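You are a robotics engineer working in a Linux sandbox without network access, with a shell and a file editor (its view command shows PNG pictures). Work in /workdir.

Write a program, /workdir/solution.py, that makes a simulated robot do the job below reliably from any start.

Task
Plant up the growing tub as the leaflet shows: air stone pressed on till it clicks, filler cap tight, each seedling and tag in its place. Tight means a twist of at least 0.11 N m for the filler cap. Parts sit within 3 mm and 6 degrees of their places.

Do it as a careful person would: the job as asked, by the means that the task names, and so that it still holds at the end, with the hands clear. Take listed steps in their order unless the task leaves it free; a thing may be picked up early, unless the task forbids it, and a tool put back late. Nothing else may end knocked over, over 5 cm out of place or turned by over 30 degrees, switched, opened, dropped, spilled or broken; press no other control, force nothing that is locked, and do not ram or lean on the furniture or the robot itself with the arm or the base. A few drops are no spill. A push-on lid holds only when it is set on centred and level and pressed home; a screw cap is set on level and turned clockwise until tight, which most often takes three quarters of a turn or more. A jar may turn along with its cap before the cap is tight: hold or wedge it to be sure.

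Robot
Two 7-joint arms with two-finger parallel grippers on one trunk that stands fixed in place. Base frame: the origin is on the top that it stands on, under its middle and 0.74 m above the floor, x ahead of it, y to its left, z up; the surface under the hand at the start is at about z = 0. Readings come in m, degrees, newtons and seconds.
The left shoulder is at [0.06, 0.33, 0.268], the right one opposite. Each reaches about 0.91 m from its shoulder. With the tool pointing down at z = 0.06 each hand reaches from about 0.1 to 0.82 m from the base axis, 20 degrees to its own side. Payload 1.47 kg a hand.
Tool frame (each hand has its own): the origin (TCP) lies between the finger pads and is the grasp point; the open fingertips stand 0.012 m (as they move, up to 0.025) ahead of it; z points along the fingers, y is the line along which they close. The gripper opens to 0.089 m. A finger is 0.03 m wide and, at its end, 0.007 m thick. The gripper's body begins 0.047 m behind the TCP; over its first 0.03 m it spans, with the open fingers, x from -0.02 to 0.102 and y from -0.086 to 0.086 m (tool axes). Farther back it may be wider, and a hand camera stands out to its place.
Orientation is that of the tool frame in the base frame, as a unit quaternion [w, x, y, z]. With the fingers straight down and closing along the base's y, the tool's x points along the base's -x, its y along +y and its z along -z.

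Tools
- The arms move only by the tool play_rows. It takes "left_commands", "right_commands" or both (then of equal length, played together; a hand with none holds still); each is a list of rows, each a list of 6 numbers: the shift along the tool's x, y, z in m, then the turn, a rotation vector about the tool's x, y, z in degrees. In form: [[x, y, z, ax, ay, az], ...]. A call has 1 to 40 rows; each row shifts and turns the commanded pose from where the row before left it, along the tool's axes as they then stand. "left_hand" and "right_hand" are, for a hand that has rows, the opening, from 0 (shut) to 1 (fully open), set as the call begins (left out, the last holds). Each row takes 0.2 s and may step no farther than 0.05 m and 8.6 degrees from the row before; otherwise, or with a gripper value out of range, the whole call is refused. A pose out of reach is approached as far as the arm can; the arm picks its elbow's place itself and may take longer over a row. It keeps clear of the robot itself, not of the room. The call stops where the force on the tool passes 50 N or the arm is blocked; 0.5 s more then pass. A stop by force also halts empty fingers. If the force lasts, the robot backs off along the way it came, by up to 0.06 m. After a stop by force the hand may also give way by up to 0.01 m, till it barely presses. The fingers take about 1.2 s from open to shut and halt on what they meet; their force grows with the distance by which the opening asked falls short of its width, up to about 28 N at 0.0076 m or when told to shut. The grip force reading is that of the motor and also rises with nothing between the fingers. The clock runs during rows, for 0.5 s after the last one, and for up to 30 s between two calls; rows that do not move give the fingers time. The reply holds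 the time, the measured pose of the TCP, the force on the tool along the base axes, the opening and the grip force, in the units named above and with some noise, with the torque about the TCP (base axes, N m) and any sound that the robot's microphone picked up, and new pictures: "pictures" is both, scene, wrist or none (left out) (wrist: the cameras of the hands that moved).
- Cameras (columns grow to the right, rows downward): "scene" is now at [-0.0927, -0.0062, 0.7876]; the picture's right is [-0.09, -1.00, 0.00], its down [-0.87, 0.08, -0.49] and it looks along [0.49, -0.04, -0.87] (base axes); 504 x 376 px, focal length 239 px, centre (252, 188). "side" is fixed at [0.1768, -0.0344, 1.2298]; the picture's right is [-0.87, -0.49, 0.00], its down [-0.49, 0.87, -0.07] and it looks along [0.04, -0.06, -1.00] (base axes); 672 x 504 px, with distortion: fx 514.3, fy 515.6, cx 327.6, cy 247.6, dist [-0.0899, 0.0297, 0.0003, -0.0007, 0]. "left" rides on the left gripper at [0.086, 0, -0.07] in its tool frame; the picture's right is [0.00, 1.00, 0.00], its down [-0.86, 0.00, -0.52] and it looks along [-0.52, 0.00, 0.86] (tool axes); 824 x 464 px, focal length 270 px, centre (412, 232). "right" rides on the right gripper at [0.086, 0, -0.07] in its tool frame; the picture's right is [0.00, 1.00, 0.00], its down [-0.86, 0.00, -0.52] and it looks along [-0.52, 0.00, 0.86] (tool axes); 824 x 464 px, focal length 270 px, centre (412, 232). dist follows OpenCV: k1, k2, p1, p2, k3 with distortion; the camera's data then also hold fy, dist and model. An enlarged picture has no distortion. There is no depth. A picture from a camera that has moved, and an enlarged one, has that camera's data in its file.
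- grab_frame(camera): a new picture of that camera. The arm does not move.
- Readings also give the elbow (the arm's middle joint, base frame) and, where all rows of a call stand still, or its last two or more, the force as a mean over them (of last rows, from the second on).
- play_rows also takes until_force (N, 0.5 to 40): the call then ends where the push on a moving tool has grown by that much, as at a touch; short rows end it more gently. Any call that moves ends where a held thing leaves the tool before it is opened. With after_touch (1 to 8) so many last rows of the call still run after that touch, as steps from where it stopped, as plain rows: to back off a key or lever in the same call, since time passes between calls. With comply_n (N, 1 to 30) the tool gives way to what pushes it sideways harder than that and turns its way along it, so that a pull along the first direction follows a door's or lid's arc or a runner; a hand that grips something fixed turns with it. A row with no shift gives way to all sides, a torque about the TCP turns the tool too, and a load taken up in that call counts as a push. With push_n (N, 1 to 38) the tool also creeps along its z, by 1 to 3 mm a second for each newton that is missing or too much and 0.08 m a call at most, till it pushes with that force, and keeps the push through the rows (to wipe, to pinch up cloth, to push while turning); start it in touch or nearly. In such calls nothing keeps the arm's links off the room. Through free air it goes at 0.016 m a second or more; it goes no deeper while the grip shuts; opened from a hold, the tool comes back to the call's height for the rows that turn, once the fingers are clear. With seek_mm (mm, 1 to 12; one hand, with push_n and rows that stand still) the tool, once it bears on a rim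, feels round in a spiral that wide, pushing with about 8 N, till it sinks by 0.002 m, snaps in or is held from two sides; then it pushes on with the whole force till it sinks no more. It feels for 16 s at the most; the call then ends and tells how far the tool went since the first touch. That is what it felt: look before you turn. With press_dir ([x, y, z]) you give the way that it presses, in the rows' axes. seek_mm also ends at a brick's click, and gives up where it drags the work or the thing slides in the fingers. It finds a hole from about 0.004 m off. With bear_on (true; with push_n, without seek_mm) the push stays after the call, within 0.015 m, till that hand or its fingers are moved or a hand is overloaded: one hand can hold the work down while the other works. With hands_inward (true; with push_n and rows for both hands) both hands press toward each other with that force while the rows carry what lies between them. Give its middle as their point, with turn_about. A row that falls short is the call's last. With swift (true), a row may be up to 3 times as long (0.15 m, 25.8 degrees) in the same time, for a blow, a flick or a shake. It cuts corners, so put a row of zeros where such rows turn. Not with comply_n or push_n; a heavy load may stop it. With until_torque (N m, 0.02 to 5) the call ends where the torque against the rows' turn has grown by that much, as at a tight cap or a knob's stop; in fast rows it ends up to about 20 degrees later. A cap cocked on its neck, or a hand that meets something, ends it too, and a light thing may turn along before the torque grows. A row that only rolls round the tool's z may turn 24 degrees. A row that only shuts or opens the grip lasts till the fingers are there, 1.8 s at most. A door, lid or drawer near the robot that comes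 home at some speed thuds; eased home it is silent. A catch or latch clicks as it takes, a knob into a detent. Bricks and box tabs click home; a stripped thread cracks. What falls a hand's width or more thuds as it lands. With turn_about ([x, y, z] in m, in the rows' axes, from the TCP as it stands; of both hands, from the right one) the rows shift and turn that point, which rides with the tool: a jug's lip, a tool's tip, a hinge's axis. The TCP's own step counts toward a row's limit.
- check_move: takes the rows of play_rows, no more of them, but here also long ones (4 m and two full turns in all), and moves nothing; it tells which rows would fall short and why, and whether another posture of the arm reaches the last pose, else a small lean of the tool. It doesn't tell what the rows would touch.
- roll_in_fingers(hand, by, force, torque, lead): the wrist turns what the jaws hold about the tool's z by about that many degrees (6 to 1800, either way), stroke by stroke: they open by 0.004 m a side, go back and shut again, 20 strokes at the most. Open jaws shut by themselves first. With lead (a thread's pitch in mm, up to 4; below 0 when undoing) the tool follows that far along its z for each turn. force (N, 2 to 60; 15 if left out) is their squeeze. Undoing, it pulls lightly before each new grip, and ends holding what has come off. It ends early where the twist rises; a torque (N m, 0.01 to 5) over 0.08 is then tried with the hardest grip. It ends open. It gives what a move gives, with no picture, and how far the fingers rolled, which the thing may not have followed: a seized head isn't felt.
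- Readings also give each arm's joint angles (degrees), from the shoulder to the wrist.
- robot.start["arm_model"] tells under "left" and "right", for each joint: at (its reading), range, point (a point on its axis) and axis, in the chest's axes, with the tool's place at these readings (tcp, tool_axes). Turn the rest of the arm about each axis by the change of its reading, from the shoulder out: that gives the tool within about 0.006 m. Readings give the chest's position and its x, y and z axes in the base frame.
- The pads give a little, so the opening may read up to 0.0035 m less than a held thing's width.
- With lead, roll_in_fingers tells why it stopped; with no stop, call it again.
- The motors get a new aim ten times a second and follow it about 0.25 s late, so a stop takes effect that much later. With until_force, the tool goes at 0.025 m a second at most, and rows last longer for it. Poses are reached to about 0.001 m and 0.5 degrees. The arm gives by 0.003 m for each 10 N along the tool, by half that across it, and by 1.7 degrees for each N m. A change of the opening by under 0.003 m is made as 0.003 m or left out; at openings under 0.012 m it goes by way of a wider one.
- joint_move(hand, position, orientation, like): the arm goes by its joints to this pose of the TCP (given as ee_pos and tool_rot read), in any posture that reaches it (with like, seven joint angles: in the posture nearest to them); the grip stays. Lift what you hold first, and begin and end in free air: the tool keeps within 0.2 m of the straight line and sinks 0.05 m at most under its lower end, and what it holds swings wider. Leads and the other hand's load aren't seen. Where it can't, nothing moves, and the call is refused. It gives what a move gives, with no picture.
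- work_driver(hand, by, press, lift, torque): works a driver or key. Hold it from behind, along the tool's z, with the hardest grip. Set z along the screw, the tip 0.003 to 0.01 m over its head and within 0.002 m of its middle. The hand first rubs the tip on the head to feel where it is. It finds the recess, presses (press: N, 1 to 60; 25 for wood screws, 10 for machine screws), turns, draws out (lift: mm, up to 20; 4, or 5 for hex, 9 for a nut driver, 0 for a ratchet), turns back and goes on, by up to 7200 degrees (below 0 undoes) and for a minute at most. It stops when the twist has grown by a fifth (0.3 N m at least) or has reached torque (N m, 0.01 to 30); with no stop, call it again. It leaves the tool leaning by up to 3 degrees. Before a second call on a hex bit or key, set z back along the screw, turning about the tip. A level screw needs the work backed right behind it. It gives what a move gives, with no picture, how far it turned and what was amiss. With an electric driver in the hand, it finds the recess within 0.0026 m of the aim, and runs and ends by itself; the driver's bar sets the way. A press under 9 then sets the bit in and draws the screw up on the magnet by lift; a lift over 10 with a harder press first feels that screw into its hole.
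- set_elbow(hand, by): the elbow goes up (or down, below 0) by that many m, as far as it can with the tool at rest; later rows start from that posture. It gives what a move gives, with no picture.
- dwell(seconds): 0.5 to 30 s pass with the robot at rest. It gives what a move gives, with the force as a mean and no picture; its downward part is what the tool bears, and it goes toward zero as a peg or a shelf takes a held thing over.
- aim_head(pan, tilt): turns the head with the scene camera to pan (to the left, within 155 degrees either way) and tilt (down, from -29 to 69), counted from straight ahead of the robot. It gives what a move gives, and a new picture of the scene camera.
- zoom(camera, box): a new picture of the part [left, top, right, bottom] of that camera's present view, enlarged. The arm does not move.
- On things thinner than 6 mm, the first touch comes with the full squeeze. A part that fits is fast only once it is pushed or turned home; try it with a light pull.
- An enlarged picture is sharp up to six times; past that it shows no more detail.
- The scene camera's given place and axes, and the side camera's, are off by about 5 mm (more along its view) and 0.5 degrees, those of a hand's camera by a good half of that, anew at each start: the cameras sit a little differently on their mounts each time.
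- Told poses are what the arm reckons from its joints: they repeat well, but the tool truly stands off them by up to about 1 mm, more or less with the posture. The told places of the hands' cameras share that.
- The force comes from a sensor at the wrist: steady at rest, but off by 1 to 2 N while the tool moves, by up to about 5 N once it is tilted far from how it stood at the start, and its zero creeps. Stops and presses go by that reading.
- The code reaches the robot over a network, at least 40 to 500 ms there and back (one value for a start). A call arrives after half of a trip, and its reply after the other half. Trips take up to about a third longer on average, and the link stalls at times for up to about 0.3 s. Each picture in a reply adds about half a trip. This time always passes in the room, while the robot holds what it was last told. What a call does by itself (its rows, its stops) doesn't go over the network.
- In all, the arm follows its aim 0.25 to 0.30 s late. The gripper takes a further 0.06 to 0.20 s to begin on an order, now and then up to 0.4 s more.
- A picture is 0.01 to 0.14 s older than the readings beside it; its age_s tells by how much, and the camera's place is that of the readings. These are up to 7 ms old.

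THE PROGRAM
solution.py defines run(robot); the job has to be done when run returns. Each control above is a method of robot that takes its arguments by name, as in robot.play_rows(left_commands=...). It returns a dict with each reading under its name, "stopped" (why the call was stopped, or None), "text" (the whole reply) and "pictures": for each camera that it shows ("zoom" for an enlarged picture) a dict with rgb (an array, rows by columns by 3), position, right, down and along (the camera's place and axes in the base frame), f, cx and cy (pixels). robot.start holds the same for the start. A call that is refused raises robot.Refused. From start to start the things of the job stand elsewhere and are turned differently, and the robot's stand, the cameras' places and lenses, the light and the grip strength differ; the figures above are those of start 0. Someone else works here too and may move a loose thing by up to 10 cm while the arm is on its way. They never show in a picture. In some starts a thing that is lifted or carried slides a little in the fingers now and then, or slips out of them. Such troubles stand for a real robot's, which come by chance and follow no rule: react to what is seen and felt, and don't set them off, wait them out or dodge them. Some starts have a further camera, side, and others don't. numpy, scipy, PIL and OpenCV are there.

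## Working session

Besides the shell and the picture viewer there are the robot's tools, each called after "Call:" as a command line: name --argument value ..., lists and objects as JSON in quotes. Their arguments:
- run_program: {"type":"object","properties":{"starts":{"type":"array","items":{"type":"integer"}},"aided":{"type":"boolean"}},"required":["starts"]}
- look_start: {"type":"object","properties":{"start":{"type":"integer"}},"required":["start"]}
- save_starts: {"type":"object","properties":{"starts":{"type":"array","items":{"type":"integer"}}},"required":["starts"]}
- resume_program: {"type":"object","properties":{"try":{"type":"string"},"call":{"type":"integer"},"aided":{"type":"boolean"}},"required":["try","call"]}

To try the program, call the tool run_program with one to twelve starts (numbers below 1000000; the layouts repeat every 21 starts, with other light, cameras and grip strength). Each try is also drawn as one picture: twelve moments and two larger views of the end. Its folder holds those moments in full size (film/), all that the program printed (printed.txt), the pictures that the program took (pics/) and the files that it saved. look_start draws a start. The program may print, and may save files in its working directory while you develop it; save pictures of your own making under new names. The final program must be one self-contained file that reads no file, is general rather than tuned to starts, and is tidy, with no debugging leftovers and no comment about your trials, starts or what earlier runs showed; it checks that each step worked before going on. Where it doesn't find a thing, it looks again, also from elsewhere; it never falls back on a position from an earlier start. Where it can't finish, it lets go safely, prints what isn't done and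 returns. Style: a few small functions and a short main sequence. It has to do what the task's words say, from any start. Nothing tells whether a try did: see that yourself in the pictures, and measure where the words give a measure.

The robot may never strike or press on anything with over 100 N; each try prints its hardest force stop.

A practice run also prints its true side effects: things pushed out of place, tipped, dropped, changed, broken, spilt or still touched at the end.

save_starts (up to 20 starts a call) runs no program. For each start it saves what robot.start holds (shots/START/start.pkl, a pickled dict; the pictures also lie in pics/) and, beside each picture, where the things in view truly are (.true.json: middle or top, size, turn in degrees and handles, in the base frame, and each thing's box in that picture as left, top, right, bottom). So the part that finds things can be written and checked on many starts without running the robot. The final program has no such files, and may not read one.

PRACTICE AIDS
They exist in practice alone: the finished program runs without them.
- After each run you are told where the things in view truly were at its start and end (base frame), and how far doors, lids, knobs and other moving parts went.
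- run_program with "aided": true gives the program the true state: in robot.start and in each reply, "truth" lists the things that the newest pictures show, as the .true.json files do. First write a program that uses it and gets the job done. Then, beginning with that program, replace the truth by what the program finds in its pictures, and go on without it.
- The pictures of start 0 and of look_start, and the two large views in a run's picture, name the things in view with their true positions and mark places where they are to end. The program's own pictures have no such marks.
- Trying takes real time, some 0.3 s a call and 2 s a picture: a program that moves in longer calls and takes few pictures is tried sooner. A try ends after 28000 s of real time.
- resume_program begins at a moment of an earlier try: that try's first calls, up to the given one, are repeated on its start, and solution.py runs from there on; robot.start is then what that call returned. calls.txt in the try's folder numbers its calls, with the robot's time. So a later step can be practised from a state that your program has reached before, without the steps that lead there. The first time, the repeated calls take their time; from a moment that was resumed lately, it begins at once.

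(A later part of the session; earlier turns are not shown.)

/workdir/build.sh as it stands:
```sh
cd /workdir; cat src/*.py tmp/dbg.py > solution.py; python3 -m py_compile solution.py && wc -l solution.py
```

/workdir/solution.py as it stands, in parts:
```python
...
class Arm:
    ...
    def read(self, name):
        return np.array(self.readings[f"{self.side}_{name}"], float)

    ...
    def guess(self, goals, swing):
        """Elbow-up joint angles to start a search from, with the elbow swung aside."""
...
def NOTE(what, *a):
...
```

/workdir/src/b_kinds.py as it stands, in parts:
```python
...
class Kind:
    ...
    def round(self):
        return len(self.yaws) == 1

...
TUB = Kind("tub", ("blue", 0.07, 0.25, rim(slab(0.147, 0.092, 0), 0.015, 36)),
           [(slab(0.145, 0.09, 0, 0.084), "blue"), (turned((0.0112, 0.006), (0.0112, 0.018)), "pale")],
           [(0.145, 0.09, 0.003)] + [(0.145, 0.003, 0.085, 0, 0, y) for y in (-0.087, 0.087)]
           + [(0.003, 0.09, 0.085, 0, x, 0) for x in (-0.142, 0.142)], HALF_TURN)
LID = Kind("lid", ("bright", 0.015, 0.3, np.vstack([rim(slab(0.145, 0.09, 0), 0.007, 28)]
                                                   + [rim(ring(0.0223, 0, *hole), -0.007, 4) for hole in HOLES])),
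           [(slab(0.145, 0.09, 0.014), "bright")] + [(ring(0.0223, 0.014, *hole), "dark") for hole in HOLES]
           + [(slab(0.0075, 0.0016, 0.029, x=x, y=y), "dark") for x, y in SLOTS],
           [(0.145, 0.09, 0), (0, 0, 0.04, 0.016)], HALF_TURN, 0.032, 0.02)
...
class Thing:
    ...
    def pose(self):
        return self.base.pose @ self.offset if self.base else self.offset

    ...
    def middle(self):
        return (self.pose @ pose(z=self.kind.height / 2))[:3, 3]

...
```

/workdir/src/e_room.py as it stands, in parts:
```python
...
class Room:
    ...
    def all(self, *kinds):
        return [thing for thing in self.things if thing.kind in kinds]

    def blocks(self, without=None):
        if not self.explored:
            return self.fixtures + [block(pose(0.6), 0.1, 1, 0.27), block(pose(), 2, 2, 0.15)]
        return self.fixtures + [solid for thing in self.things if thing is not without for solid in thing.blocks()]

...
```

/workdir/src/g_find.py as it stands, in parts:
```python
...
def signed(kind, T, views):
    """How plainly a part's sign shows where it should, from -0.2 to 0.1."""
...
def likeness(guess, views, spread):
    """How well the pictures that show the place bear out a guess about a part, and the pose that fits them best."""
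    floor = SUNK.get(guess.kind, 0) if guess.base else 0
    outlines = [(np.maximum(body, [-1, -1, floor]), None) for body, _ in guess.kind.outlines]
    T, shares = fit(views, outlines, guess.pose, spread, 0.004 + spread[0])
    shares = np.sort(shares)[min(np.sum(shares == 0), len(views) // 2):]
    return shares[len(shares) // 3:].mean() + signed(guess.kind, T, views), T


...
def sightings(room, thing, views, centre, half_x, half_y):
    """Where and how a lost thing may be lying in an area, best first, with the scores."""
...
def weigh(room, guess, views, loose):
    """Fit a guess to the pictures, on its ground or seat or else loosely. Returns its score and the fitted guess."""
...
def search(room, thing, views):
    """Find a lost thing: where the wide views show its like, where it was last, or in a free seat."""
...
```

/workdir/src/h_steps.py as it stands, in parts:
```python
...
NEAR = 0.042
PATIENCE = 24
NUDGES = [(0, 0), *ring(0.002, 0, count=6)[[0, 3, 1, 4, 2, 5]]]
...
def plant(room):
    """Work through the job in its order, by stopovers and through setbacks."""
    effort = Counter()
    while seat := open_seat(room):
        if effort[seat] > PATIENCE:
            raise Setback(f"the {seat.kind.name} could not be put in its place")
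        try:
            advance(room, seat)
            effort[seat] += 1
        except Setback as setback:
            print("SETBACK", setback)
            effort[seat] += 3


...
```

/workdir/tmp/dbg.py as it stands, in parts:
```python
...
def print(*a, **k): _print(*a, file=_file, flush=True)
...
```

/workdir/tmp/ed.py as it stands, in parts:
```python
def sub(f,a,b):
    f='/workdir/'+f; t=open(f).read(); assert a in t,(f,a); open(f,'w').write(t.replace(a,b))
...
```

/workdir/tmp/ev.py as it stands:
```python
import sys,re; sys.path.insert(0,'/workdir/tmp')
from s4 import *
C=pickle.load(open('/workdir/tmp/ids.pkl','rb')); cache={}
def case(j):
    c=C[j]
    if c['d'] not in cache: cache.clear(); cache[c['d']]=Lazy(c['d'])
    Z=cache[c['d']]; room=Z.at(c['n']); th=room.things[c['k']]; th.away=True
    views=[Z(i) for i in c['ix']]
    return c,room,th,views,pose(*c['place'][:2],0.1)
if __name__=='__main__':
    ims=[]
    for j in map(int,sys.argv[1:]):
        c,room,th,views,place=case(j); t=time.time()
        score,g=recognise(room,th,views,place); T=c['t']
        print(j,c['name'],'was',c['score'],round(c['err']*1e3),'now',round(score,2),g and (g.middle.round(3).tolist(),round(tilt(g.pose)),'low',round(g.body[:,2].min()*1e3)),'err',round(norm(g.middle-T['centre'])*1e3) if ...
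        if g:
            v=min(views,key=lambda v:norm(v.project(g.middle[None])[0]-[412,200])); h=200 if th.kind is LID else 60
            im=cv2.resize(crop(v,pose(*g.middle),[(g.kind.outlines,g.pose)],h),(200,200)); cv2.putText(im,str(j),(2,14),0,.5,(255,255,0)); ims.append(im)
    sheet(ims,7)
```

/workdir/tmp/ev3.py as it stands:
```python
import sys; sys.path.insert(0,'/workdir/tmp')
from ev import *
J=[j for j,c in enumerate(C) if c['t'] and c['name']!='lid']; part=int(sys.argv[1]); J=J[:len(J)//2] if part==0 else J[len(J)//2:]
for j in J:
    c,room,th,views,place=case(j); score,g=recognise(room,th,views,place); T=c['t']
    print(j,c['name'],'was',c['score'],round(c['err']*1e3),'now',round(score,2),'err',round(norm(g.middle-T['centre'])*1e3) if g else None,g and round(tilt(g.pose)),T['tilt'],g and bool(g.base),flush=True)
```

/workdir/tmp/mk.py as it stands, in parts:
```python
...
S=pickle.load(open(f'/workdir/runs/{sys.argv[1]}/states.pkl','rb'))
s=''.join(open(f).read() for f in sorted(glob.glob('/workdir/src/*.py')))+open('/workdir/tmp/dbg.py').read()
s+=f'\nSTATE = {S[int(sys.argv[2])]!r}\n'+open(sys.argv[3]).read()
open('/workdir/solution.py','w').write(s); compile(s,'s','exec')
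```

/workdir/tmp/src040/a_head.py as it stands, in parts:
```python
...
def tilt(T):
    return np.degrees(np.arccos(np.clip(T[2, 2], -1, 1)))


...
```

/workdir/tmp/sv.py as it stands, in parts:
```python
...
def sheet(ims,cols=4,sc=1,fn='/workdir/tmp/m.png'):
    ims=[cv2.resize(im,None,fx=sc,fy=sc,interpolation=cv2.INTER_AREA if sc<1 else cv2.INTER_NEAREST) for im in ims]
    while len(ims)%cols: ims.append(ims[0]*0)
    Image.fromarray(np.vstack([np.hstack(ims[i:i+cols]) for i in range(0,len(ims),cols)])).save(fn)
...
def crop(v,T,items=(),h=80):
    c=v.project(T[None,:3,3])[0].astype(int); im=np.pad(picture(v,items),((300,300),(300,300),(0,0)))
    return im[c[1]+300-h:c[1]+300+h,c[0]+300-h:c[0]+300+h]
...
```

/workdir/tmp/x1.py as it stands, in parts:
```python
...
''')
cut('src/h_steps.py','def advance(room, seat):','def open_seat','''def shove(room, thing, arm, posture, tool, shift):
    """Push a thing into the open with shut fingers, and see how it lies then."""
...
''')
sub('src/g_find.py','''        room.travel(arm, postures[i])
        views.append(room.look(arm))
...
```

View /workdir/tmp/m.png

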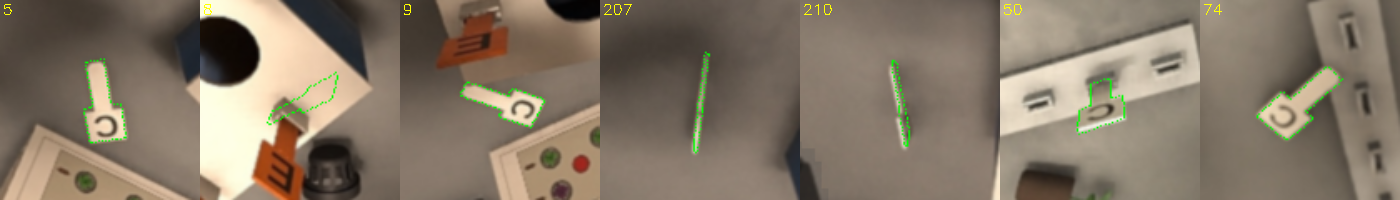

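```bash
cd /workdir; cat > tmp/v.py <<'E'
import sys; sys.path.insert(0,'/workdir/tmp')
from ev import *
c,room,th,views,place=case(8); print(c['d'],c['n'],c['t']['centre'],c['place'],[ (t.kind.name,t.middle.round(3).tolist(),t.away) for t in room.things if t.kind in TAGS], room.things[0].middle, room.things[1].middle)
import __main__
opts=[]
kind=th.kind; half=0.09+kind.radius
for view in views: view.screens=[s for o in room.all(TUB,LID) for s in o.blocks()]
S=sightings(room,th,views,place[:2,3],half,half)[:64]
for r,(sc,g) in enumerate(S):
    s,g2=weigh(room,g,views,False); opts.append((s,r,sc,g2))
for s,r,sc,g in sorted(opts,key=lambda o:-o[0])[:6]: print(round(s,2),r,round(sc,2),g.middle.round(3),round(tilt(g.pose)))
g=max(opts,key=lambda o:o[0])[3]
sheet([cv2.resize(crop(v,pose(*g.middle),[(g.kind.outlines,g.pose)],70),(280,280)) for v in views],6)
E
python3 tmp/v.py; cp tmp/m.png tmp/m2.png
```

```text
027_start55 954 [0.417, -0.191, 0.001] [ 0.346 -0.143  0.189] [('orange tag', [0.227, -0.116, 0.123], False), ('white tag', [0.417, -0.192, 0.001], True), ('white tag', [0.377, 0.096, 0.123], False), ('orange tag', [0.31, -0.139, 0.123], False)] [ 0.302 -0.01   0.043] [ 0.302 -0.01   0.095]
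0.89 57 0.38 [ 0.274 -0.161  0.014] 78
0.88 14 0.6 [ 0.417 -0.192  0.001] 90
0.75 56 0.38 [ 0.276 -0.161  0.014] 78
0.74 22 0.55 [ 0.46  -0.085  0.034] 0
0.74 23 0.55 [ 0.46  -0.085  0.034] 0
0.7 48 0.4 [ 0.359 -0.163  0.034] 0
```

View /workdir/tmp/m2.png

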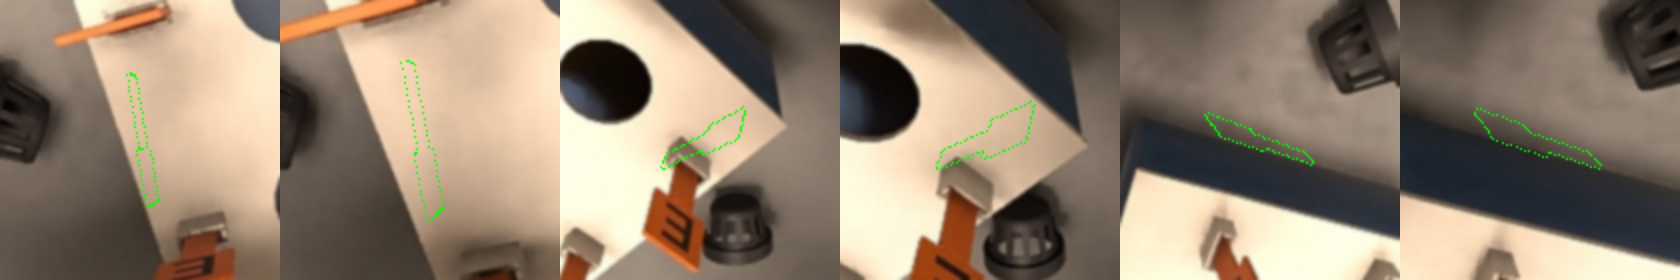

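```bash
cd /workdir; python3 - <<'E'
import sys; sys.path.insert(0,'tmp')
from ed import *
sub('src/g_find.py',"""    shares = np.sort(shares)[min(np.sum(shares == 0), len(views) // 2):]
    return shares[len(shares) // 3:].mean() + signed(guess.kind, T, views), T""",
"""    hidden = np.sum(shares == 0)
    shares = np.sort(shares)[min(hidden, len(views) // 2):]
    return shares[len(shares) // 3:].mean() - 0.004 * hidden ** 2 + signed(guess.kind, T, views), T""")
sub('src/h_steps.py','PATIENCE = 24','PATIENCE = 30')
E
cat > tmp/final.py <<'E'
"""Build the clean solution from src."""
import glob, re, ast, sys
text = "".join(open(f).read() for f in sorted(glob.glob('/workdir/src/*.py')))
lines = [l for l in text.split("\n") if not re.match(r'\s*(NOTE\(|REC\.)', l)]
text = "\n".join(lines).replace('print("SETBACK", setback)', 'print(f"Setback: {setback}.")')
ast.parse(text)
assert not re.search(r'NOTE|REC\b|SETBACK', text)
open(sys.argv[1] if len(sys.argv) > 1 else '/workdir/solution.py', 'w').write(text)
print(len(text.split("\n")), "lines; longest", max(map(len, text.split("\n"))))
E
python3 tmp/final.py; python3 -m pyflakes solution.py 2>&1 | head; timeout 300 python3 tmp/ev.py 8 54 61 62 21
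```

```text
1453 lines; longest 133
python3.13: No module named pyflakes
8 white tag was 0.87 1 now 0.88 ([0.417, -0.192, 0.001], 90, 'low', 0) err 1 90 13s
54 net pot was 0.72 2 now 0.92 ([0.446, -0.34, 0.022], 74, 'low', 0) err 2 74 7s
61 net pot was 0.76 1 now 0.91 ([0.445, -0.339, 0.022], 74, 'low', 0) err 1 74 7s
62 net pot was 0.86 116 now 0.88 ([0.446, -0.339, 0.02], 73, 'low', -2) err 3 74 19s
21 purple seedling was 0.81 1 now 0.94 ([0.421, -0.133, 0.017], 86, 'low', 0) err 1 86 10s
```

```bash
cd /workdir; sh build.sh; ps aux | grep "tmp/" | grep -v grep; tail -3 solution.py | cut -c1-100
```

```text
1534 solution.py
        for t, (_, _, b, _) in zip(getattr(room, name), S[name]): t.base = None if b is None else ro
    for a, (m, gr, r, sn) in zip(room.arms, S["arms"]): a.mount, a.grey, a.rest, a.snags = np.array(
    return room
```

```bash
pkill -f tmp/ev3.py; sleep 1; ps aux | grep "tmp/" | grep -v grep; echo ok
```

```text
ok
```

Call:
run_program --starts '[86,87,88,89,90,91,92,93,95,96,97,98]' --aided false

```text
start 86: the program ran to its end; ended at 1153 s after 518 calls; force stops 0; side effects: none; picture: runs/042_start86/film.png
truly, at the start (base frame, m): growing tub middle [0.332, 0.065, 0.043], turned -171.0 degrees; tub lid middle [0.414, 0.385, 0.02], turned -178.0 degrees; net pot middle [0.193, -0.115, 0.018], turned 179.0 degrees; green basil seedling middle [0.264, -0.385, 0.039], turned 26.0 degrees; control tag middle [0.455, -0.374, 0.046], turned -90.0 degrees; net pot middle [0.357, -0.243, 0.018], turned 84.0 degrees; green basil seedling middle [0.334, -0.163, 0.039], turned -154.0 degrees; experiment tag middle [0.455, -0.278, 0.046], turned -90.0 degrees; net pot middle [0.176, -0.354, 0.018], turned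 7.0 degrees; purple basil seedling middle [0.397, -0.318, 0.039], turned -28.0 degrees; control tag middle [0.455, -0.326, 0.046], turned -90.0 degrees; net pot middle [0.162, -0.231, 0.018], turned -148.0 degrees; purple basil seedling middle [0.633, -0.319, 0.039], turned 118.0 degrees; experiment tag middle [0.455, -0.422, 0.046], turned -90.0 degrees; air stone middle [0.255, 0.253, 0.015], turned 107.0 degrees; filler cap middle [0.165, 0.256, 0.009], turned -153.0 degrees
truly, at the end (base frame, m): growing tub middle [0.331, 0.064, 0.043], turned -174.0 degrees; tub lid middle [0.33, 0.072, 0.095], turned -173.0 degrees; net pot middle [0.271, 0.021, 0.081], turned 108.0 degrees; green basil seedling middle [0.391, 0.123, 0.105], turned -141.0 degrees; control tag middle [0.447, 0.129, 0.123], turned 7.0 degrees; net pot middle [0.401, 0.037, 0.081], turned 114.0 degrees; green basil seedling middle [0.261, 0.107, 0.105], turned -142.0 degrees; experiment tag middle [0.215, 0.015, 0.123], turned -173.0 degrees; net pot middle [0.392, 0.123, 0.081], turned -17.0 degrees; purple basil seedling middle [0.271, 0.021, 0.105], turned -114.0 degrees; control tag middle [0.457, 0.044, 0.123], turned -173.0 degrees; net pot middle [0.261, 0.107, 0.081], turned 135.0 degrees; purple basil seedling middle [0.401, 0.037, 0.105], turned 161.0 degrees; experiment tag middle [0.204, 0.101, 0.123], turned 7.0 degrees; air stone middle [0.33, 0.072, 0.033], turned -44.0 degrees; filler cap middle [0.33, 0.072, 0.109], turned -139.0 degrees
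calls 519 t None real 1177

start 87: the program ran to its end; ended at 1134 s after 555 calls; force stops 0; side effects: none; picture: runs/042_start87/film.png
truly, at the start (base frame, m): growing tub middle [0.312, -0.239, 0.043], turned 176.0 degrees; tub lid middle [0.391, 0.065, 0.02], turned -93.0 degrees; net pot middle [0.523, -0.737, 0.018], turned 129.0 degrees; green basil seedling middle [0.192, -0.682, 0.039], turned -75.0 degrees; control tag middle [0.413, -0.672, 0.046], turned -61.0 degrees; net pot middle [0.032, -0.566, 0.018], turned -82.0 degrees; green basil seedling middle [0.288, -0.605, 0.039], turned -164.0 degrees; experiment tag middle [0.366, -0.588, 0.046], turned -61.0 degrees; net pot middle [0.369, -0.445, 0.018], turned 76.0 degrees; purple basil seedling middle [0.568, -0.572, 0.039], turned -143.0 degrees; control tag middle [0.389, -0.63, 0.046], turned -61.0 degrees; net pot middle [0.062, -0.779, 0.018], turned -116.0 degrees; purple basil seedling middle [0.262, -0.388, 0.039], turned -135.0 degrees; experiment tag middle [0.436, -0.714, 0.046], turned -61.0 degrees; air stone middle [0.229, -0.004, 0.015], turned 135.0 degrees; filler cap middle [0.049, -0.149, 0.009], turned -123.0 degrees
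truly, at the end (base frame, m): growing tub middle [0.31, -0.238, 0.043], turned 162.0 degrees; tub lid middle [0.314, -0.229, 0.095], turned 162.0 degrees; net pot middle [0.363, -0.29, 0.081], turned -138.0 degrees; green basil seedling middle [0.39, -0.209, 0.105], turned 26.0 degrees; control tag middle [0.444, -0.227, 0.123], turned -18.0 degrees; net pot middle [0.266, -0.167, 0.081], turned 49.0 degrees; green basil seedling middle [0.266, -0.168, 0.105], turned -74.0 degrees; experiment tag middle [0.185, -0.232, 0.123], turned -18.0 degrees; net pot middle [0.239, -0.249, 0.081], turned -15.0 degrees; purple basil seedling middle [0.363, -0.291, 0.105], turned -31.0 degrees; control tag middle [0.417, -0.307, 0.123], turned -18.0 degrees; net pot middle [0.39, -0.208, 0.081], turned 15.0 degrees; purple basil seedling middle [0.24, -0.249, 0.105], turned -78.0 degrees; experiment tag middle [0.212, -0.15, 0.123], turned -18.0 degrees; air stone middle [0.313, -0.23, 0.033], turned 124.0 degrees; filler cap middle [0.314, -0.229, 0.109], turned -161.0 degrees
calls 556 t None real 1140

start 88: the program ran to its end; ended at 2502 s after 1106 calls; force stops 0; side effects: none; picture: runs/042_start88/film.png
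truly, at the start (base frame, m): growing tub middle [0.288, 0.142, 0.043], turned -96.0 degrees; tub lid middle [0.494, 0.447, 0.02], turned -19.0 degrees; net pot middle [0.549, -0.236, 0.018], turned -111.0 degrees; green basil seedling middle [0.332, -0.187, 0.039], turned -87.0 degrees; control tag middle [0.457, -0.273, 0.046], turned -94.0 degrees; net pot middle [0.183, -0.147, 0.018], turned 15.0 degrees; green basil seedling middle [0.618, -0.328, 0.039], turned 73.0 degrees; experiment tag middle [0.464, -0.178, 0.046], turned -94.0 degrees; net pot middle [0.063, -0.223, 0.018], turned -167.0 degrees; purple basil seedling middle [0.135, 0.023, 0.039], turned 82.0 degrees; control tag middle [0.46, -0.225, 0.046], turned -94.0 degrees; net pot middle [0.292, -0.387, 0.018], turned 107.0 degrees; purple basil seedling middle [0.332, -0.279, 0.039], turned -125.0 degrees; experiment tag middle [0.453, -0.321, 0.046], turned -94.0 degrees; air stone middle [0.438, 0.196, 0.015], turned -171.0 degrees; filler cap middle [0.279, 0.524, 0.009], turned -128.0 degrees
truly, at the end (base frame, m): growing tub middle [0.286, 0.144, 0.043], turned -108.0 degrees; tub lid middle [0.278, 0.146, 0.095], turned -109.0 degrees; net pot middle [0.217, 0.098, 0.081], turned -121.0 degrees; green basil seedling middle [0.332, -0.187, 0.039], turned -87.0 degrees; control tag middle [0.457, -0.273, 0.046], turned -94.0 degrees; net pot middle [0.298, 0.07, 0.081], turned -3.0 degrees; green basil seedling middle [0.618, -0.328, 0.039], turned 73.0 degrees; experiment tag middle [0.464, -0.178, 0.046], turned -94.0 degrees; net pot middle [0.063, -0.223, 0.018], turned -167.0 degrees; purple basil seedling middle [0.135, 0.023, 0.039], turned 82.0 degrees; control tag middle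 [0.46, -0.225, 0.046], turned -94.0 degrees; net pot middle [0.34, 0.195, 0.081], turned 155.0 degrees; purple basil seedling middle [0.332, -0.279, 0.039], turned -125.0 degrees; experiment tag middle [0.453, -0.321, 0.046], turned -94.0 degrees; air stone middle [0.278, 0.146, 0.033], turned 178.0 degrees; filler cap middle [0.278, 0.146, 0.109], turned 138.0 degrees
calls 1101 t 2502.3 real 2604

start 89: the program ran to its end; ended at 2662 s after 1100 calls; force stops 0; side effects: none; picture: runs/042_start89/film.png
truly, at the start (base frame, m): growing tub middle [0.272, -0.127, 0.043], turned -1.0 degrees; tub lid middle [0.434, 0.297, 0.02], turned 99.0 degrees; net pot middle [0.189, -0.366, 0.018], turned 170.0 degrees; green basil seedling middle [0.325, -0.588, 0.039], turned 89.0 degrees; control tag middle [0.451, -0.49, 0.046], turned -90.0 degrees; net pot middle [0.291, -0.487, 0.018], turned 71.0 degrees; green basil seedling middle [0.45, -0.618, 0.039], turned 28.0 degrees; experiment tag middle [0.451, -0.394, 0.046], turned -90.0 degrees; net pot middle [0.136, -0.493, 0.018], turned -14.0 degrees; purple basil seedling middle [0.386, -0.587, 0.039], turned -102.0 degrees; control tag middle [0.451, -0.442, 0.046], turned -90.0 degrees; net pot middle [0.252, -0.586, 0.018], turned 152.0 degrees; purple basil seedling middle [0.299, -0.357, 0.039], turned 86.0 degrees; experiment tag middle [0.451, -0.538, 0.046], turned -90.0 degrees; air stone middle [0.315, 0.087, 0.015], turned 0.0 degrees; filler cap middle [0.179, 0.084, 0.009], turned 102.0 degrees
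truly, at the end (base frame, m): growing tub middle [0.273, -0.125, 0.043], turned -5.0 degrees; tub lid middle [0.272, -0.133, 0.095], turned -5.0 degrees; net pot middle [0.342, -0.095, 0.081], turned -133.0 degrees; green basil seedling middle [0.334, -0.181, 0.105], turned -96.0 degrees; control tag middle [0.488, -0.489, 0.014], turned -91.0 degrees; net pot middle [0.334, -0.181, 0.081], turned 158.0 degrees; green basil seedling middle [0.202, -0.17, 0.105], turned 40.0 degrees; experiment tag middle [0.398, -0.1, 0.123], turned -5.0 degrees; net pot middle [0.21, -0.082, 0.081], turned 104.0 degrees; purple basil seedling middle [0.21, -0.084, 0.105], turned -51.0 degrees; control tag middle [0.154, -0.078, 0.123], turned -5.0 degrees; net pot middle [0.203, -0.169, 0.081], turned -97.0 degrees; purple basil seedling middle [0.341, -0.096, 0.105], turned 142.0 degrees; experiment tag middle [0.39, -0.186, 0.123], turned -5.0 degrees; air stone middle [0.272, -0.133, 0.033], turned -24.0 degrees; filler cap middle [0.272, -0.133, 0.109], turned 102.0 degrees
calls 1101 t 2662.1 real 2807

start 90: the program ran to its end; ended at 1152 s after 509 calls; force stops 0; side effects: none; picture: runs/042_start90/film.png
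truly, at the start (base frame, m): growing tub middle [0.357, 0.061, 0.043], turned 92.0 degrees; tub lid middle [0.396, 0.435, 0.02], turned 170.0 degrees; net pot middle [0.539, -0.252, 0.018], turned -154.0 degrees; green basil seedling middle [0.144, -0.048, 0.039], turned 175.0 degrees; control tag middle [0.455, -0.274, 0.046], turned -90.0 degrees; net pot middle [0.181, -0.164, 0.018], turned 91.0 degrees; green basil seedling middle [0.285, -0.211, 0.039], turned 65.0 degrees; experiment tag middle [0.455, -0.178, 0.046], turned -90.0 degrees; net pot middle [0.338, -0.304, 0.018], turned 46.0 degrees; purple basil seedling middle [0.238, -0.276, 0.039], turned -18.0 degrees; control tag middle [0.455, -0.226, 0.046], turned -90.0 degrees; net pot middle [0.052, -0.198, 0.018], turned -6.0 degrees; purple basil seedling middle [0.237, -0.347, 0.039], turned -67.0 degrees; experiment tag middle [0.455, -0.322, 0.046], turned -90.0 degrees; air stone middle [0.132, 0.407, 0.015], turned -145.0 degrees; filler cap middle [0.156, 0.215, 0.009], turned 18.0 degrees
truly, at the end (base frame, m): growing tub middle [0.357, 0.063, 0.043], turned 85.0 degrees; tub lid middle [0.365, 0.063, 0.095], turned 86.0 degrees; net pot middle [0.414, 0.125, 0.081], turned -130.0 degrees; green basil seedling middle [0.414, 0.124, 0.105], turned -147.0 degrees; control tag middle [0.397, -0.062, 0.123], turned -94.0 degrees; net pot middle [0.328, 0.133, 0.081], turned 128.0 degrees; green basil seedling middle [0.403, -0.007, 0.105], turned 85.0 degrees; experiment tag middle [0.332, 0.188, 0.123], turned -94.0 degrees; net pot middle [0.317, 0.001, 0.081], turned 66.0 degrees; purple basil seedling middle [0.327, 0.132, 0.105], turned -174.0 degrees; control tag middle [0.314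, -0.056, 0.123], turned -94.0 degrees; net pot middle [0.403, -0.006, 0.081], turned -90.0 degrees; purple basil seedling middle [0.317, 0.001, 0.105], turned -10.0 degrees; experiment tag middle [0.419, 0.181, 0.123], turned -94.0 degrees; filler cap middle [0.365, 0.063, 0.109], turned 20.0 degrees; vacuum gauge middle [0.28, 0.685, 0.029], turned -90.0 degrees
calls 510 t None real 1149

start 91: the program ran to its end; ended at 1104 s after 495 calls; force stops 0; side effects: none; picture: runs/042_start91/film.png
truly, at the start (base frame, m): growing tub middle [0.242, -0.285, 0.043], turned 86.0 degrees; tub lid middle [0.398, 0.072, 0.02], turned -8.0 degrees; net pot middle [0.159, -0.802, 0.018], turned 123.0 degrees; green basil seedling middle [0.358, -0.721, 0.039], turned 12.0 degrees; control tag middle [0.455, -0.674, 0.046], turned -90.0 degrees; net pot middle [0.139, -0.549, 0.018], turned -163.0 degrees; green basil seedling middle [0.181, -0.707, 0.039], turned 168.0 degrees; experiment tag middle [0.455, -0.578, 0.046], turned -90.0 degrees; net pot middle [0.302, -0.559, 0.018], turned -122.0 degrees; purple basil seedling middle [0.278, -0.66, 0.039], turned -149.0 degrees; control tag middle [0.455, -0.626, 0.046], turned -90.0 degrees; net pot middle [0.589, -0.754, 0.018], turned -62.0 degrees; purple basil seedling middle [0.443, -0.478, 0.039], turned 112.0 degrees; experiment tag middle [0.455, -0.722, 0.046], turned -90.0 degrees; air stone middle [0.068, -0.141, 0.015], turned 144.0 degrees; filler cap middle [0.132, -0.064, 0.009], turned 114.0 degrees
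truly, at the end (base frame, m): growing tub middle [0.245, -0.281, 0.043], turned 73.0 degrees; tub lid middle [0.253, -0.285, 0.095], turned 73.0 degrees; net pot middle [0.194, -0.335, 0.081], turned 73.0 degrees; green basil seedling middle [0.314, -0.235, 0.105], turned 99.0 degrees; control tag middle [0.257, -0.414, 0.123], turned -107.0 degrees; net pot middle [0.231, -0.209, 0.081], turned -50.0 degrees; green basil seedling middle [0.274, -0.36, 0.105], turned -118.0 degrees; experiment tag middle [0.247, -0.156, 0.123], turned 73.0 degrees; net pot middle [0.313, -0.234, 0.081], turned -71.0 degrees; purple basil seedling middle [0.192, -0.336, 0.105], turned -92.0 degrees; control tag middle [0.174, -0.387, 0.123], turned 73.0 degrees; net pot middle [0.275, -0.361, 0.081], turned -19.0 degrees; purple basil seedling middle [0.232, -0.209, 0.105], turned 156.0 degrees; experiment tag middle [0.329, -0.181, 0.123], turned 73.0 degrees; air stone middle [0.253, -0.284, 0.033], turned 129.0 degrees; filler cap middle [0.253, -0.285, 0.109], turned 113.0 degrees
calls 496 t None real 1068

start 92: the program ran to its end; ended at 2337 s after 1100 calls; force stops 0; side effects: none; picture: runs/042_start92/film.png
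truly, at the start (base frame, m): growing tub middle [0.228, -0.089, 0.043], turned 69.0 degrees; tub lid middle [0.383, 0.263, 0.02], turned -89.0 degrees; net pot middle [0.421, -0.075, 0.018], turned -92.0 degrees; green basil seedling middle [0.456, -0.334, 0.039], turned -49.0 degrees; control tag middle [0.469, -0.497, 0.046], turned -104.0 degrees; net pot middle [0.306, -0.579, 0.018], turned 159.0 degrees; green basil seedling middle [0.189, -0.319, 0.039], turned -58.0 degrees; experiment tag middle [0.492, -0.404, 0.046], turned -104.0 degrees; net pot middle [0.167, -0.428, 0.018], turned -122.0 degrees; purple basil seedling middle [0.383, -0.584, 0.039], turned 10.0 degrees; control tag middle [0.481, -0.45, 0.046], turned -104.0 degrees; net pot middle [0.278, -0.476, 0.018], turned 152.0 degrees; purple basil seedling middle [0.273, -0.312, 0.039], turned -23.0 degrees; experiment tag middle [0.458, -0.544, 0.046], turned -104.0 degrees; air stone middle [0.156, 0.175, 0.015], turned 108.0 degrees; filler cap middle [0.204, 0.272, 0.009], turned 144.0 degrees
truly, at the end (base frame, m): growing tub middle [0.229, -0.088, 0.043], turned 59.0 degrees; tub lid middle [0.236, -0.091, 0.095], turned -121.0 degrees; net pot middle [0.234, -0.013, 0.081], turned -98.0 degrees; green basil seedling middle [0.238, -0.169, 0.105], turned -132.0 degrees; control tag middle [0.45, -0.492, 0.05], turned -104.0 degrees; net pot middle [0.239, -0.17, 0.081], turned -162.0 degrees; experiment tag middle [0.263, 0.036, 0.123], turned -121.0 degrees; net pot middle [0.307, -0.058, 0.081], turned -65.0 degrees; purple basil seedling middle [0.165, -0.126, 0.105], turned 105.0 degrees; control tag middle [0.134, -0.172, 0.123], turned 59.0 degrees; net pot middle [0.164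, -0.124, 0.081], turned -51.0 degrees; purple basil seedling middle [0.235, -0.013, 0.105], turned -106.0 degrees; experiment tag middle [0.336, -0.009, 0.123], turned 59.0 degrees; air stone middle [0.236, -0.093, 0.033], turned 57.0 degrees; filler cap middle [0.236, -0.091, 0.109], turned 143.0 degrees; tub leaflet middle [0.611, -0.081, 0.133], turned -90.0 degrees
calls 1101 t 2337.3 real 2386

start 93: the program ran to its end; ended at 1457 s after 644 calls; force stops 0; side effects: none; picture: runs/042_start93/film.png
truly, at the start (base frame, m): growing tub middle [0.28, -0.109, 0.043], turned -137.0 degrees; tub lid middle [0.424, 0.225, 0.02], turned -170.0 degrees; net pot middle [0.053, -0.449, 0.018], turned 118.0 degrees; green basil seedling middle [0.617, -0.51, 0.039], turned 152.0 degrees; control tag middle [0.447, -0.575, 0.046], turned -93.0 degrees; net pot middle [0.206, -0.391, 0.018], turned 158.0 degrees; green basil seedling middle [0.364, -0.7, 0.039], turned 107.0 degrees; experiment tag middle [0.453, -0.479, 0.046], turned -93.0 degrees; net pot middle [0.081, -0.561, 0.018], turned 22.0 degrees; purple basil seedling middle [0.354, -0.36, 0.039], turned -154.0 degrees; control tag middle [0.45, -0.527, 0.046], turned -93.0 degrees; net pot middle [0.192, -0.599, 0.018], turned -170.0 degrees; purple basil seedling middle [0.331, -0.579, 0.039], turned 42.0 degrees; experiment tag middle [0.444, -0.623, 0.046], turned -93.0 degrees; air stone middle [0.172, 0.235, 0.015], turned 94.0 degrees; filler cap middle [0.216, 0.132, 0.009], turned 118.0 degrees
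truly, at the end (base frame, m): growing tub middle [0.279, -0.108, 0.043], turned -142.0 degrees; tub lid middle [0.273, -0.101, 0.095], turned -142.0 degrees; net pot middle [0.195, -0.107, 0.081], turned -75.0 degrees; green basil seedling middle [0.196, -0.107, 0.105], turned -141.0 degrees; control tag middle [0.342, 0.009, 0.123], turned 38.0 degrees; net pot middle [0.248, -0.175, 0.081], turned -111.0 degrees; green basil seedling middle [0.298, -0.024, 0.105], turned -143.0 degrees; experiment tag middle [0.205, -0.212, 0.123], turned 38.0 degrees; net pot middle [0.298, -0.026, 0.081], turned -74.0 degrees; purple basil seedling middle [0.248, -0.176, 0.105], turned -115.0 degrees; control tag middle [0.396, -0.061, 0.123], turned 38.0 degrees; net pot middle [0.353, -0.094, 0.081], turned -130.0 degrees; purple basil seedling middle [0.351, -0.093, 0.105], turned 127.0 degrees; experiment tag middle [0.15, -0.143, 0.123], turned 38.0 degrees; air stone middle [0.274, -0.101, 0.033], turned 60.0 degrees; filler cap middle [0.273, -0.101, 0.109], turned 113.0 degrees
calls 645 t None real 1502

start 95: the program ran to its end; ended at 890 s after 440 calls; force stops 0; side effects: none; picture: runs/042_start95/film.png
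truly, at the start (base frame, m): growing tub middle [0.289, -0.289, 0.043], turned -88.0 degrees; tub lid middle [0.43, 0.082, 0.02], turned -153.0 degrees; net pot middle [0.263, -0.561, 0.018], turned 103.0 degrees; green basil seedling middle [0.309, -0.49, 0.039], turned -52.0 degrees; control tag middle [0.428, -0.674, 0.046], turned -96.0 degrees; net pot middle [0.523, -0.646, 0.018], turned 141.0 degrees; green basil seedling middle [0.293, -0.762, 0.039], turned 82.0 degrees; experiment tag middle [0.438, -0.578, 0.046], turned -96.0 degrees; net pot middle [0.095, -0.534, 0.018], turned -78.0 degrees; purple basil seedling middle [0.347, -0.583, 0.039], turned -118.0 degrees; control tag middle [0.433, -0.626, 0.046], turned -96.0 degrees; net pot middle [0.529, -0.735, 0.018], turned 17.0 degrees; purple basil seedling middle [0.449, -0.22, 0.039], turned 136.0 degrees; experiment tag middle [0.424, -0.721, 0.046], turned -96.0 degrees; air stone middle [0.171, -0.081, 0.015], turned -177.0 degrees; filler cap middle [0.169, 0.007, 0.009], turned -34.0 degrees
truly, at the end (base frame, m): growing tub middle [0.288, -0.289, 0.043], turned -90.0 degrees; tub lid middle [0.281, -0.29, 0.095], turned 90.0 degrees; net pot middle [0.326, -0.356, 0.081], turned 167.0 degrees; green basil seedling middle [0.239, -0.356, 0.105], turned 145.0 degrees; control tag middle [0.238, -0.168, 0.123], turned 90.0 degrees; net pot middle [0.326, -0.223, 0.081], turned -165.0 degrees; green basil seedling middle [0.239, -0.224, 0.105], turned 171.0 degrees; experiment tag middle [0.322, -0.412, 0.123], turned -90.0 degrees; net pot middle [0.238, -0.356, 0.081], turned 1.0 degrees; purple basil seedling middle [0.325, -0.224, 0.105], turned -59.0 degrees; control tag middle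 [0.324, -0.167, 0.123], turned 90.0 degrees; net pot middle [0.239, -0.224, 0.081], turned 94.0 degrees; purple basil seedling middle [0.324, -0.356, 0.105], turned 92.0 degrees; experiment tag middle [0.237, -0.412, 0.123], turned -90.0 degrees; air stone middle [0.28, -0.289, 0.033], turned -55.0 degrees; filler cap middle [0.281, -0.29, 0.109], turned -80.0 degrees
calls 441 t None real 909

start 96: the program ran to its end; ended at 1014 s after 487 calls; force stops 0; side effects: none; picture: runs/042_start96/film.png
truly, at the start (base frame, m): growing tub middle [0.278, -0.286, 0.043], turned 85.0 degrees; tub lid middle [0.479, 0.06, 0.02], turned 155.0 degrees; net pot middle [0.422, -0.49, 0.018], turned 28.0 degrees; green basil seedling middle [0.461, -0.41, 0.039], turned 61.0 degrees; control tag middle [0.416, -0.68, 0.046], turned -82.0 degrees; net pot middle [0.274, -0.508, 0.018], turned -11.0 degrees; green basil seedling middle [0.161, -0.675, 0.039], turned -160.0 degrees; experiment tag middle [0.403, -0.585, 0.046], turned -82.0 degrees; net pot middle [0.15, -0.493, 0.018], turned 95.0 degrees; purple basil seedling middle [0.325, -0.691, 0.039], turned 145.0 degrees; control tag middle [0.41, -0.633, 0.046], turned -82.0 degrees; net pot middle [0.544, -0.706, 0.018], turned 38.0 degrees; purple basil seedling middle [0.437, -0.241, 0.039], turned -172.0 degrees; experiment tag middle [0.423, -0.728, 0.046], turned -82.0 degrees; air stone middle [0.201, -0.089, 0.015], turned 20.0 degrees; filler cap middle [0.103, 0.017, 0.009], turned -92.0 degrees
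truly, at the end (base frame, m): growing tub middle [0.279, -0.282, 0.043], turned 71.0 degrees; tub lid middle [0.287, -0.285, 0.095], turned 71.0 degrees; net pot middle [0.35, -0.237, 0.081], turned 90.0 degrees; green basil seedling middle [0.349, -0.236, 0.105], turned -136.0 degrees; control tag middle [0.286, -0.415, 0.123], turned -109.0 degrees; net pot middle [0.268, -0.208, 0.081], turned 47.0 degrees; green basil seedling middle [0.306, -0.36, 0.105], turned -88.0 degrees; experiment tag middle [0.287, -0.156, 0.123], turned 71.0 degrees; net pot middle [0.225, -0.333, 0.081], turned 150.0 degrees; purple basil seedling middle [0.225, -0.333, 0.105], turned -159.0 degrees; control tag middle [0.206, -0.386, 0.123], turned -110.0 degrees; net pot middle [0.306, -0.361, 0.081], turned 56.0 degrees; purple basil seedling middle [0.267, -0.208, 0.105], turned -115.0 degrees; experiment tag middle [0.367, -0.185, 0.123], turned 71.0 degrees; air stone middle [0.286, -0.284, 0.033], turned -127.0 degrees; filler cap middle [0.287, -0.285, 0.109], turned -105.0 degrees
calls 488 t None real 1037

start 97: the program ran to its end; ended at 1286 s after 574 calls; force stops 0; side effects: none; picture: runs/042_start97/film.png
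truly, at the start (base frame, m): growing tub middle [0.308, -0.01, 0.043], turned -90.0 degrees; tub lid middle [0.345, 0.363, 0.02], turned -4.0 degrees; net pot middle [0.148, -0.109, 0.018], turned 145.0 degrees; green basil seedling middle [0.375, -0.295, 0.039], turned -10.0 degrees; control tag middle [0.528, -0.386, 0.046], turned -91.0 degrees; net pot middle [0.182, -0.248, 0.018], turned -167.0 degrees; green basil seedling middle [0.179, -0.468, 0.039], turned 80.0 degrees; experiment tag middle [0.53, -0.29, 0.046], turned -91.0 degrees; net pot middle [0.375, -0.475, 0.018], turned -72.0 degrees; purple basil seedling middle [0.25, -0.422, 0.039], turned -159.0 degrees; control tag middle [0.529, -0.338, 0.046], turned -91.0 degrees; net pot middle [0.282, -0.232, 0.018], turned -94.0 degrees; purple basil seedling middle [0.3, -0.329, 0.039], turned -133.0 degrees; experiment tag middle [0.527, -0.434, 0.046], turned -91.0 degrees; air stone middle [0.229, 0.219, 0.015], turned 76.0 degrees; filler cap middle [0.344, 0.218, 0.009], turned 23.0 degrees
truly, at the end (base frame, m): growing tub middle [0.308, -0.008, 0.043], turned -99.0 degrees; tub lid middle [0.301, -0.008, 0.095], turned -99.0 degrees; net pot middle [0.247, -0.067, 0.081], turned 5.0 degrees; green basil seedling middle [0.248, -0.067, 0.105], turned 37.0 degrees; control tag middle [0.277, 0.118, 0.123], turned 81.0 degrees; net pot middle [0.354, 0.051, 0.081], turned 166.0 degrees; green basil seedling middle [0.269, 0.065, 0.105], turned 171.0 degrees; experiment tag middle [0.325, -0.135, 0.123], turned 81.0 degrees; net pot middle [0.268, 0.063, 0.081], turned -25.0 degrees; purple basil seedling middle [0.353, 0.05, 0.105], turned 41.0 degrees; control tag middle [0.364,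 0.105, 0.123], turned 81.0 degrees; net pot middle [0.333, -0.081, 0.081], turned -99.0 degrees; purple basil seedling middle [0.333, -0.08, 0.105], turned -45.0 degrees; experiment tag middle [0.24, -0.123, 0.123], turned 81.0 degrees; air stone middle [0.3, -0.007, 0.033], turned -105.0 degrees; filler cap middle [0.301, -0.008, 0.109], turned 9.0 degrees
calls 575 t None real 1272

start 98: the program ran to its end; ended at 2373 s after 1100 calls; force stops 0; side effects: none; picture: runs/042_start98/film.png
truly, at the start (base frame, m): growing tub middle [0.346, -0.177, 0.043], turned -80.0 degrees; tub lid middle [0.333, 0.22, 0.02], turned -10.0 degrees; net pot middle [0.557, -0.568, 0.018], turned 102.0 degrees; green basil seedling middle [0.281, -0.376, 0.039], turned -164.0 degrees; control tag middle [0.465, -0.577, 0.046], turned -90.0 degrees; net pot middle [0.056, -0.579, 0.018], turned 66.0 degrees; green basil seedling middle [0.173, -0.46, 0.039], turned 70.0 degrees; experiment tag middle [0.465, -0.481, 0.046], turned -90.0 degrees; net pot middle [0.308, -0.648, 0.018], turned -28.0 degrees; purple basil seedling middle [0.371, -0.492, 0.039], turned 78.0 degrees; control tag middle [0.465, -0.529, 0.046], turned -90.0 degrees; net pot middle [0.194, -0.684, 0.018], turned 154.0 degrees; purple basil seedling middle [0.185, -0.281, 0.039], turned -90.0 degrees; experiment tag middle [0.466, -0.625, 0.046], turned -90.0 degrees; air stone middle [0.401, 0.036, 0.015], turned -23.0 degrees; filler cap middle [0.149, -0.181, 0.009], turned -59.0 degrees
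truly, at the end (base frame, m): growing tub middle [0.345, -0.177, 0.043], turned -90.0 degrees; tub lid middle [0.337, -0.178, 0.095], turned -89.0 degrees; net pot middle [0.382, -0.242, 0.081], turned 123.0 degrees; green basil seedling middle [0.294, -0.243, 0.105], turned 52.0 degrees; control tag middle [0.465, -0.577, 0.046], turned -90.0 degrees; net pot middle [0.38, -0.11, 0.081], turned -172.0 degrees; green basil seedling middle [0.173, -0.46, 0.039], turned 70.0 degrees; experiment tag middle [0.464, -0.481, 0.046], turned -90.0 degrees; net pot middle [0.295, -0.244, 0.081], turned 38.0 degrees; purple basil seedling middle [0.382, -0.242, 0.105], turned 124.0 degrees; control tag middle [0.465, -0.529, 0.046], turned -90.0 degrees; net pot middle [0.294, -0.112, 0.081], turned -137.0 degrees; purple basil seedling middle [0.195, -0.279, 0.017], turned -109.0 degrees; experiment tag middle [0.466, -0.625, 0.046], turned -90.0 degrees; air stone middle [0.337, -0.177, 0.033], turned -149.0 degrees; filler cap middle [0.337, -0.178, 0.109], turned 131.0 degrees
calls 1101 t 2373.5 real 2371
```

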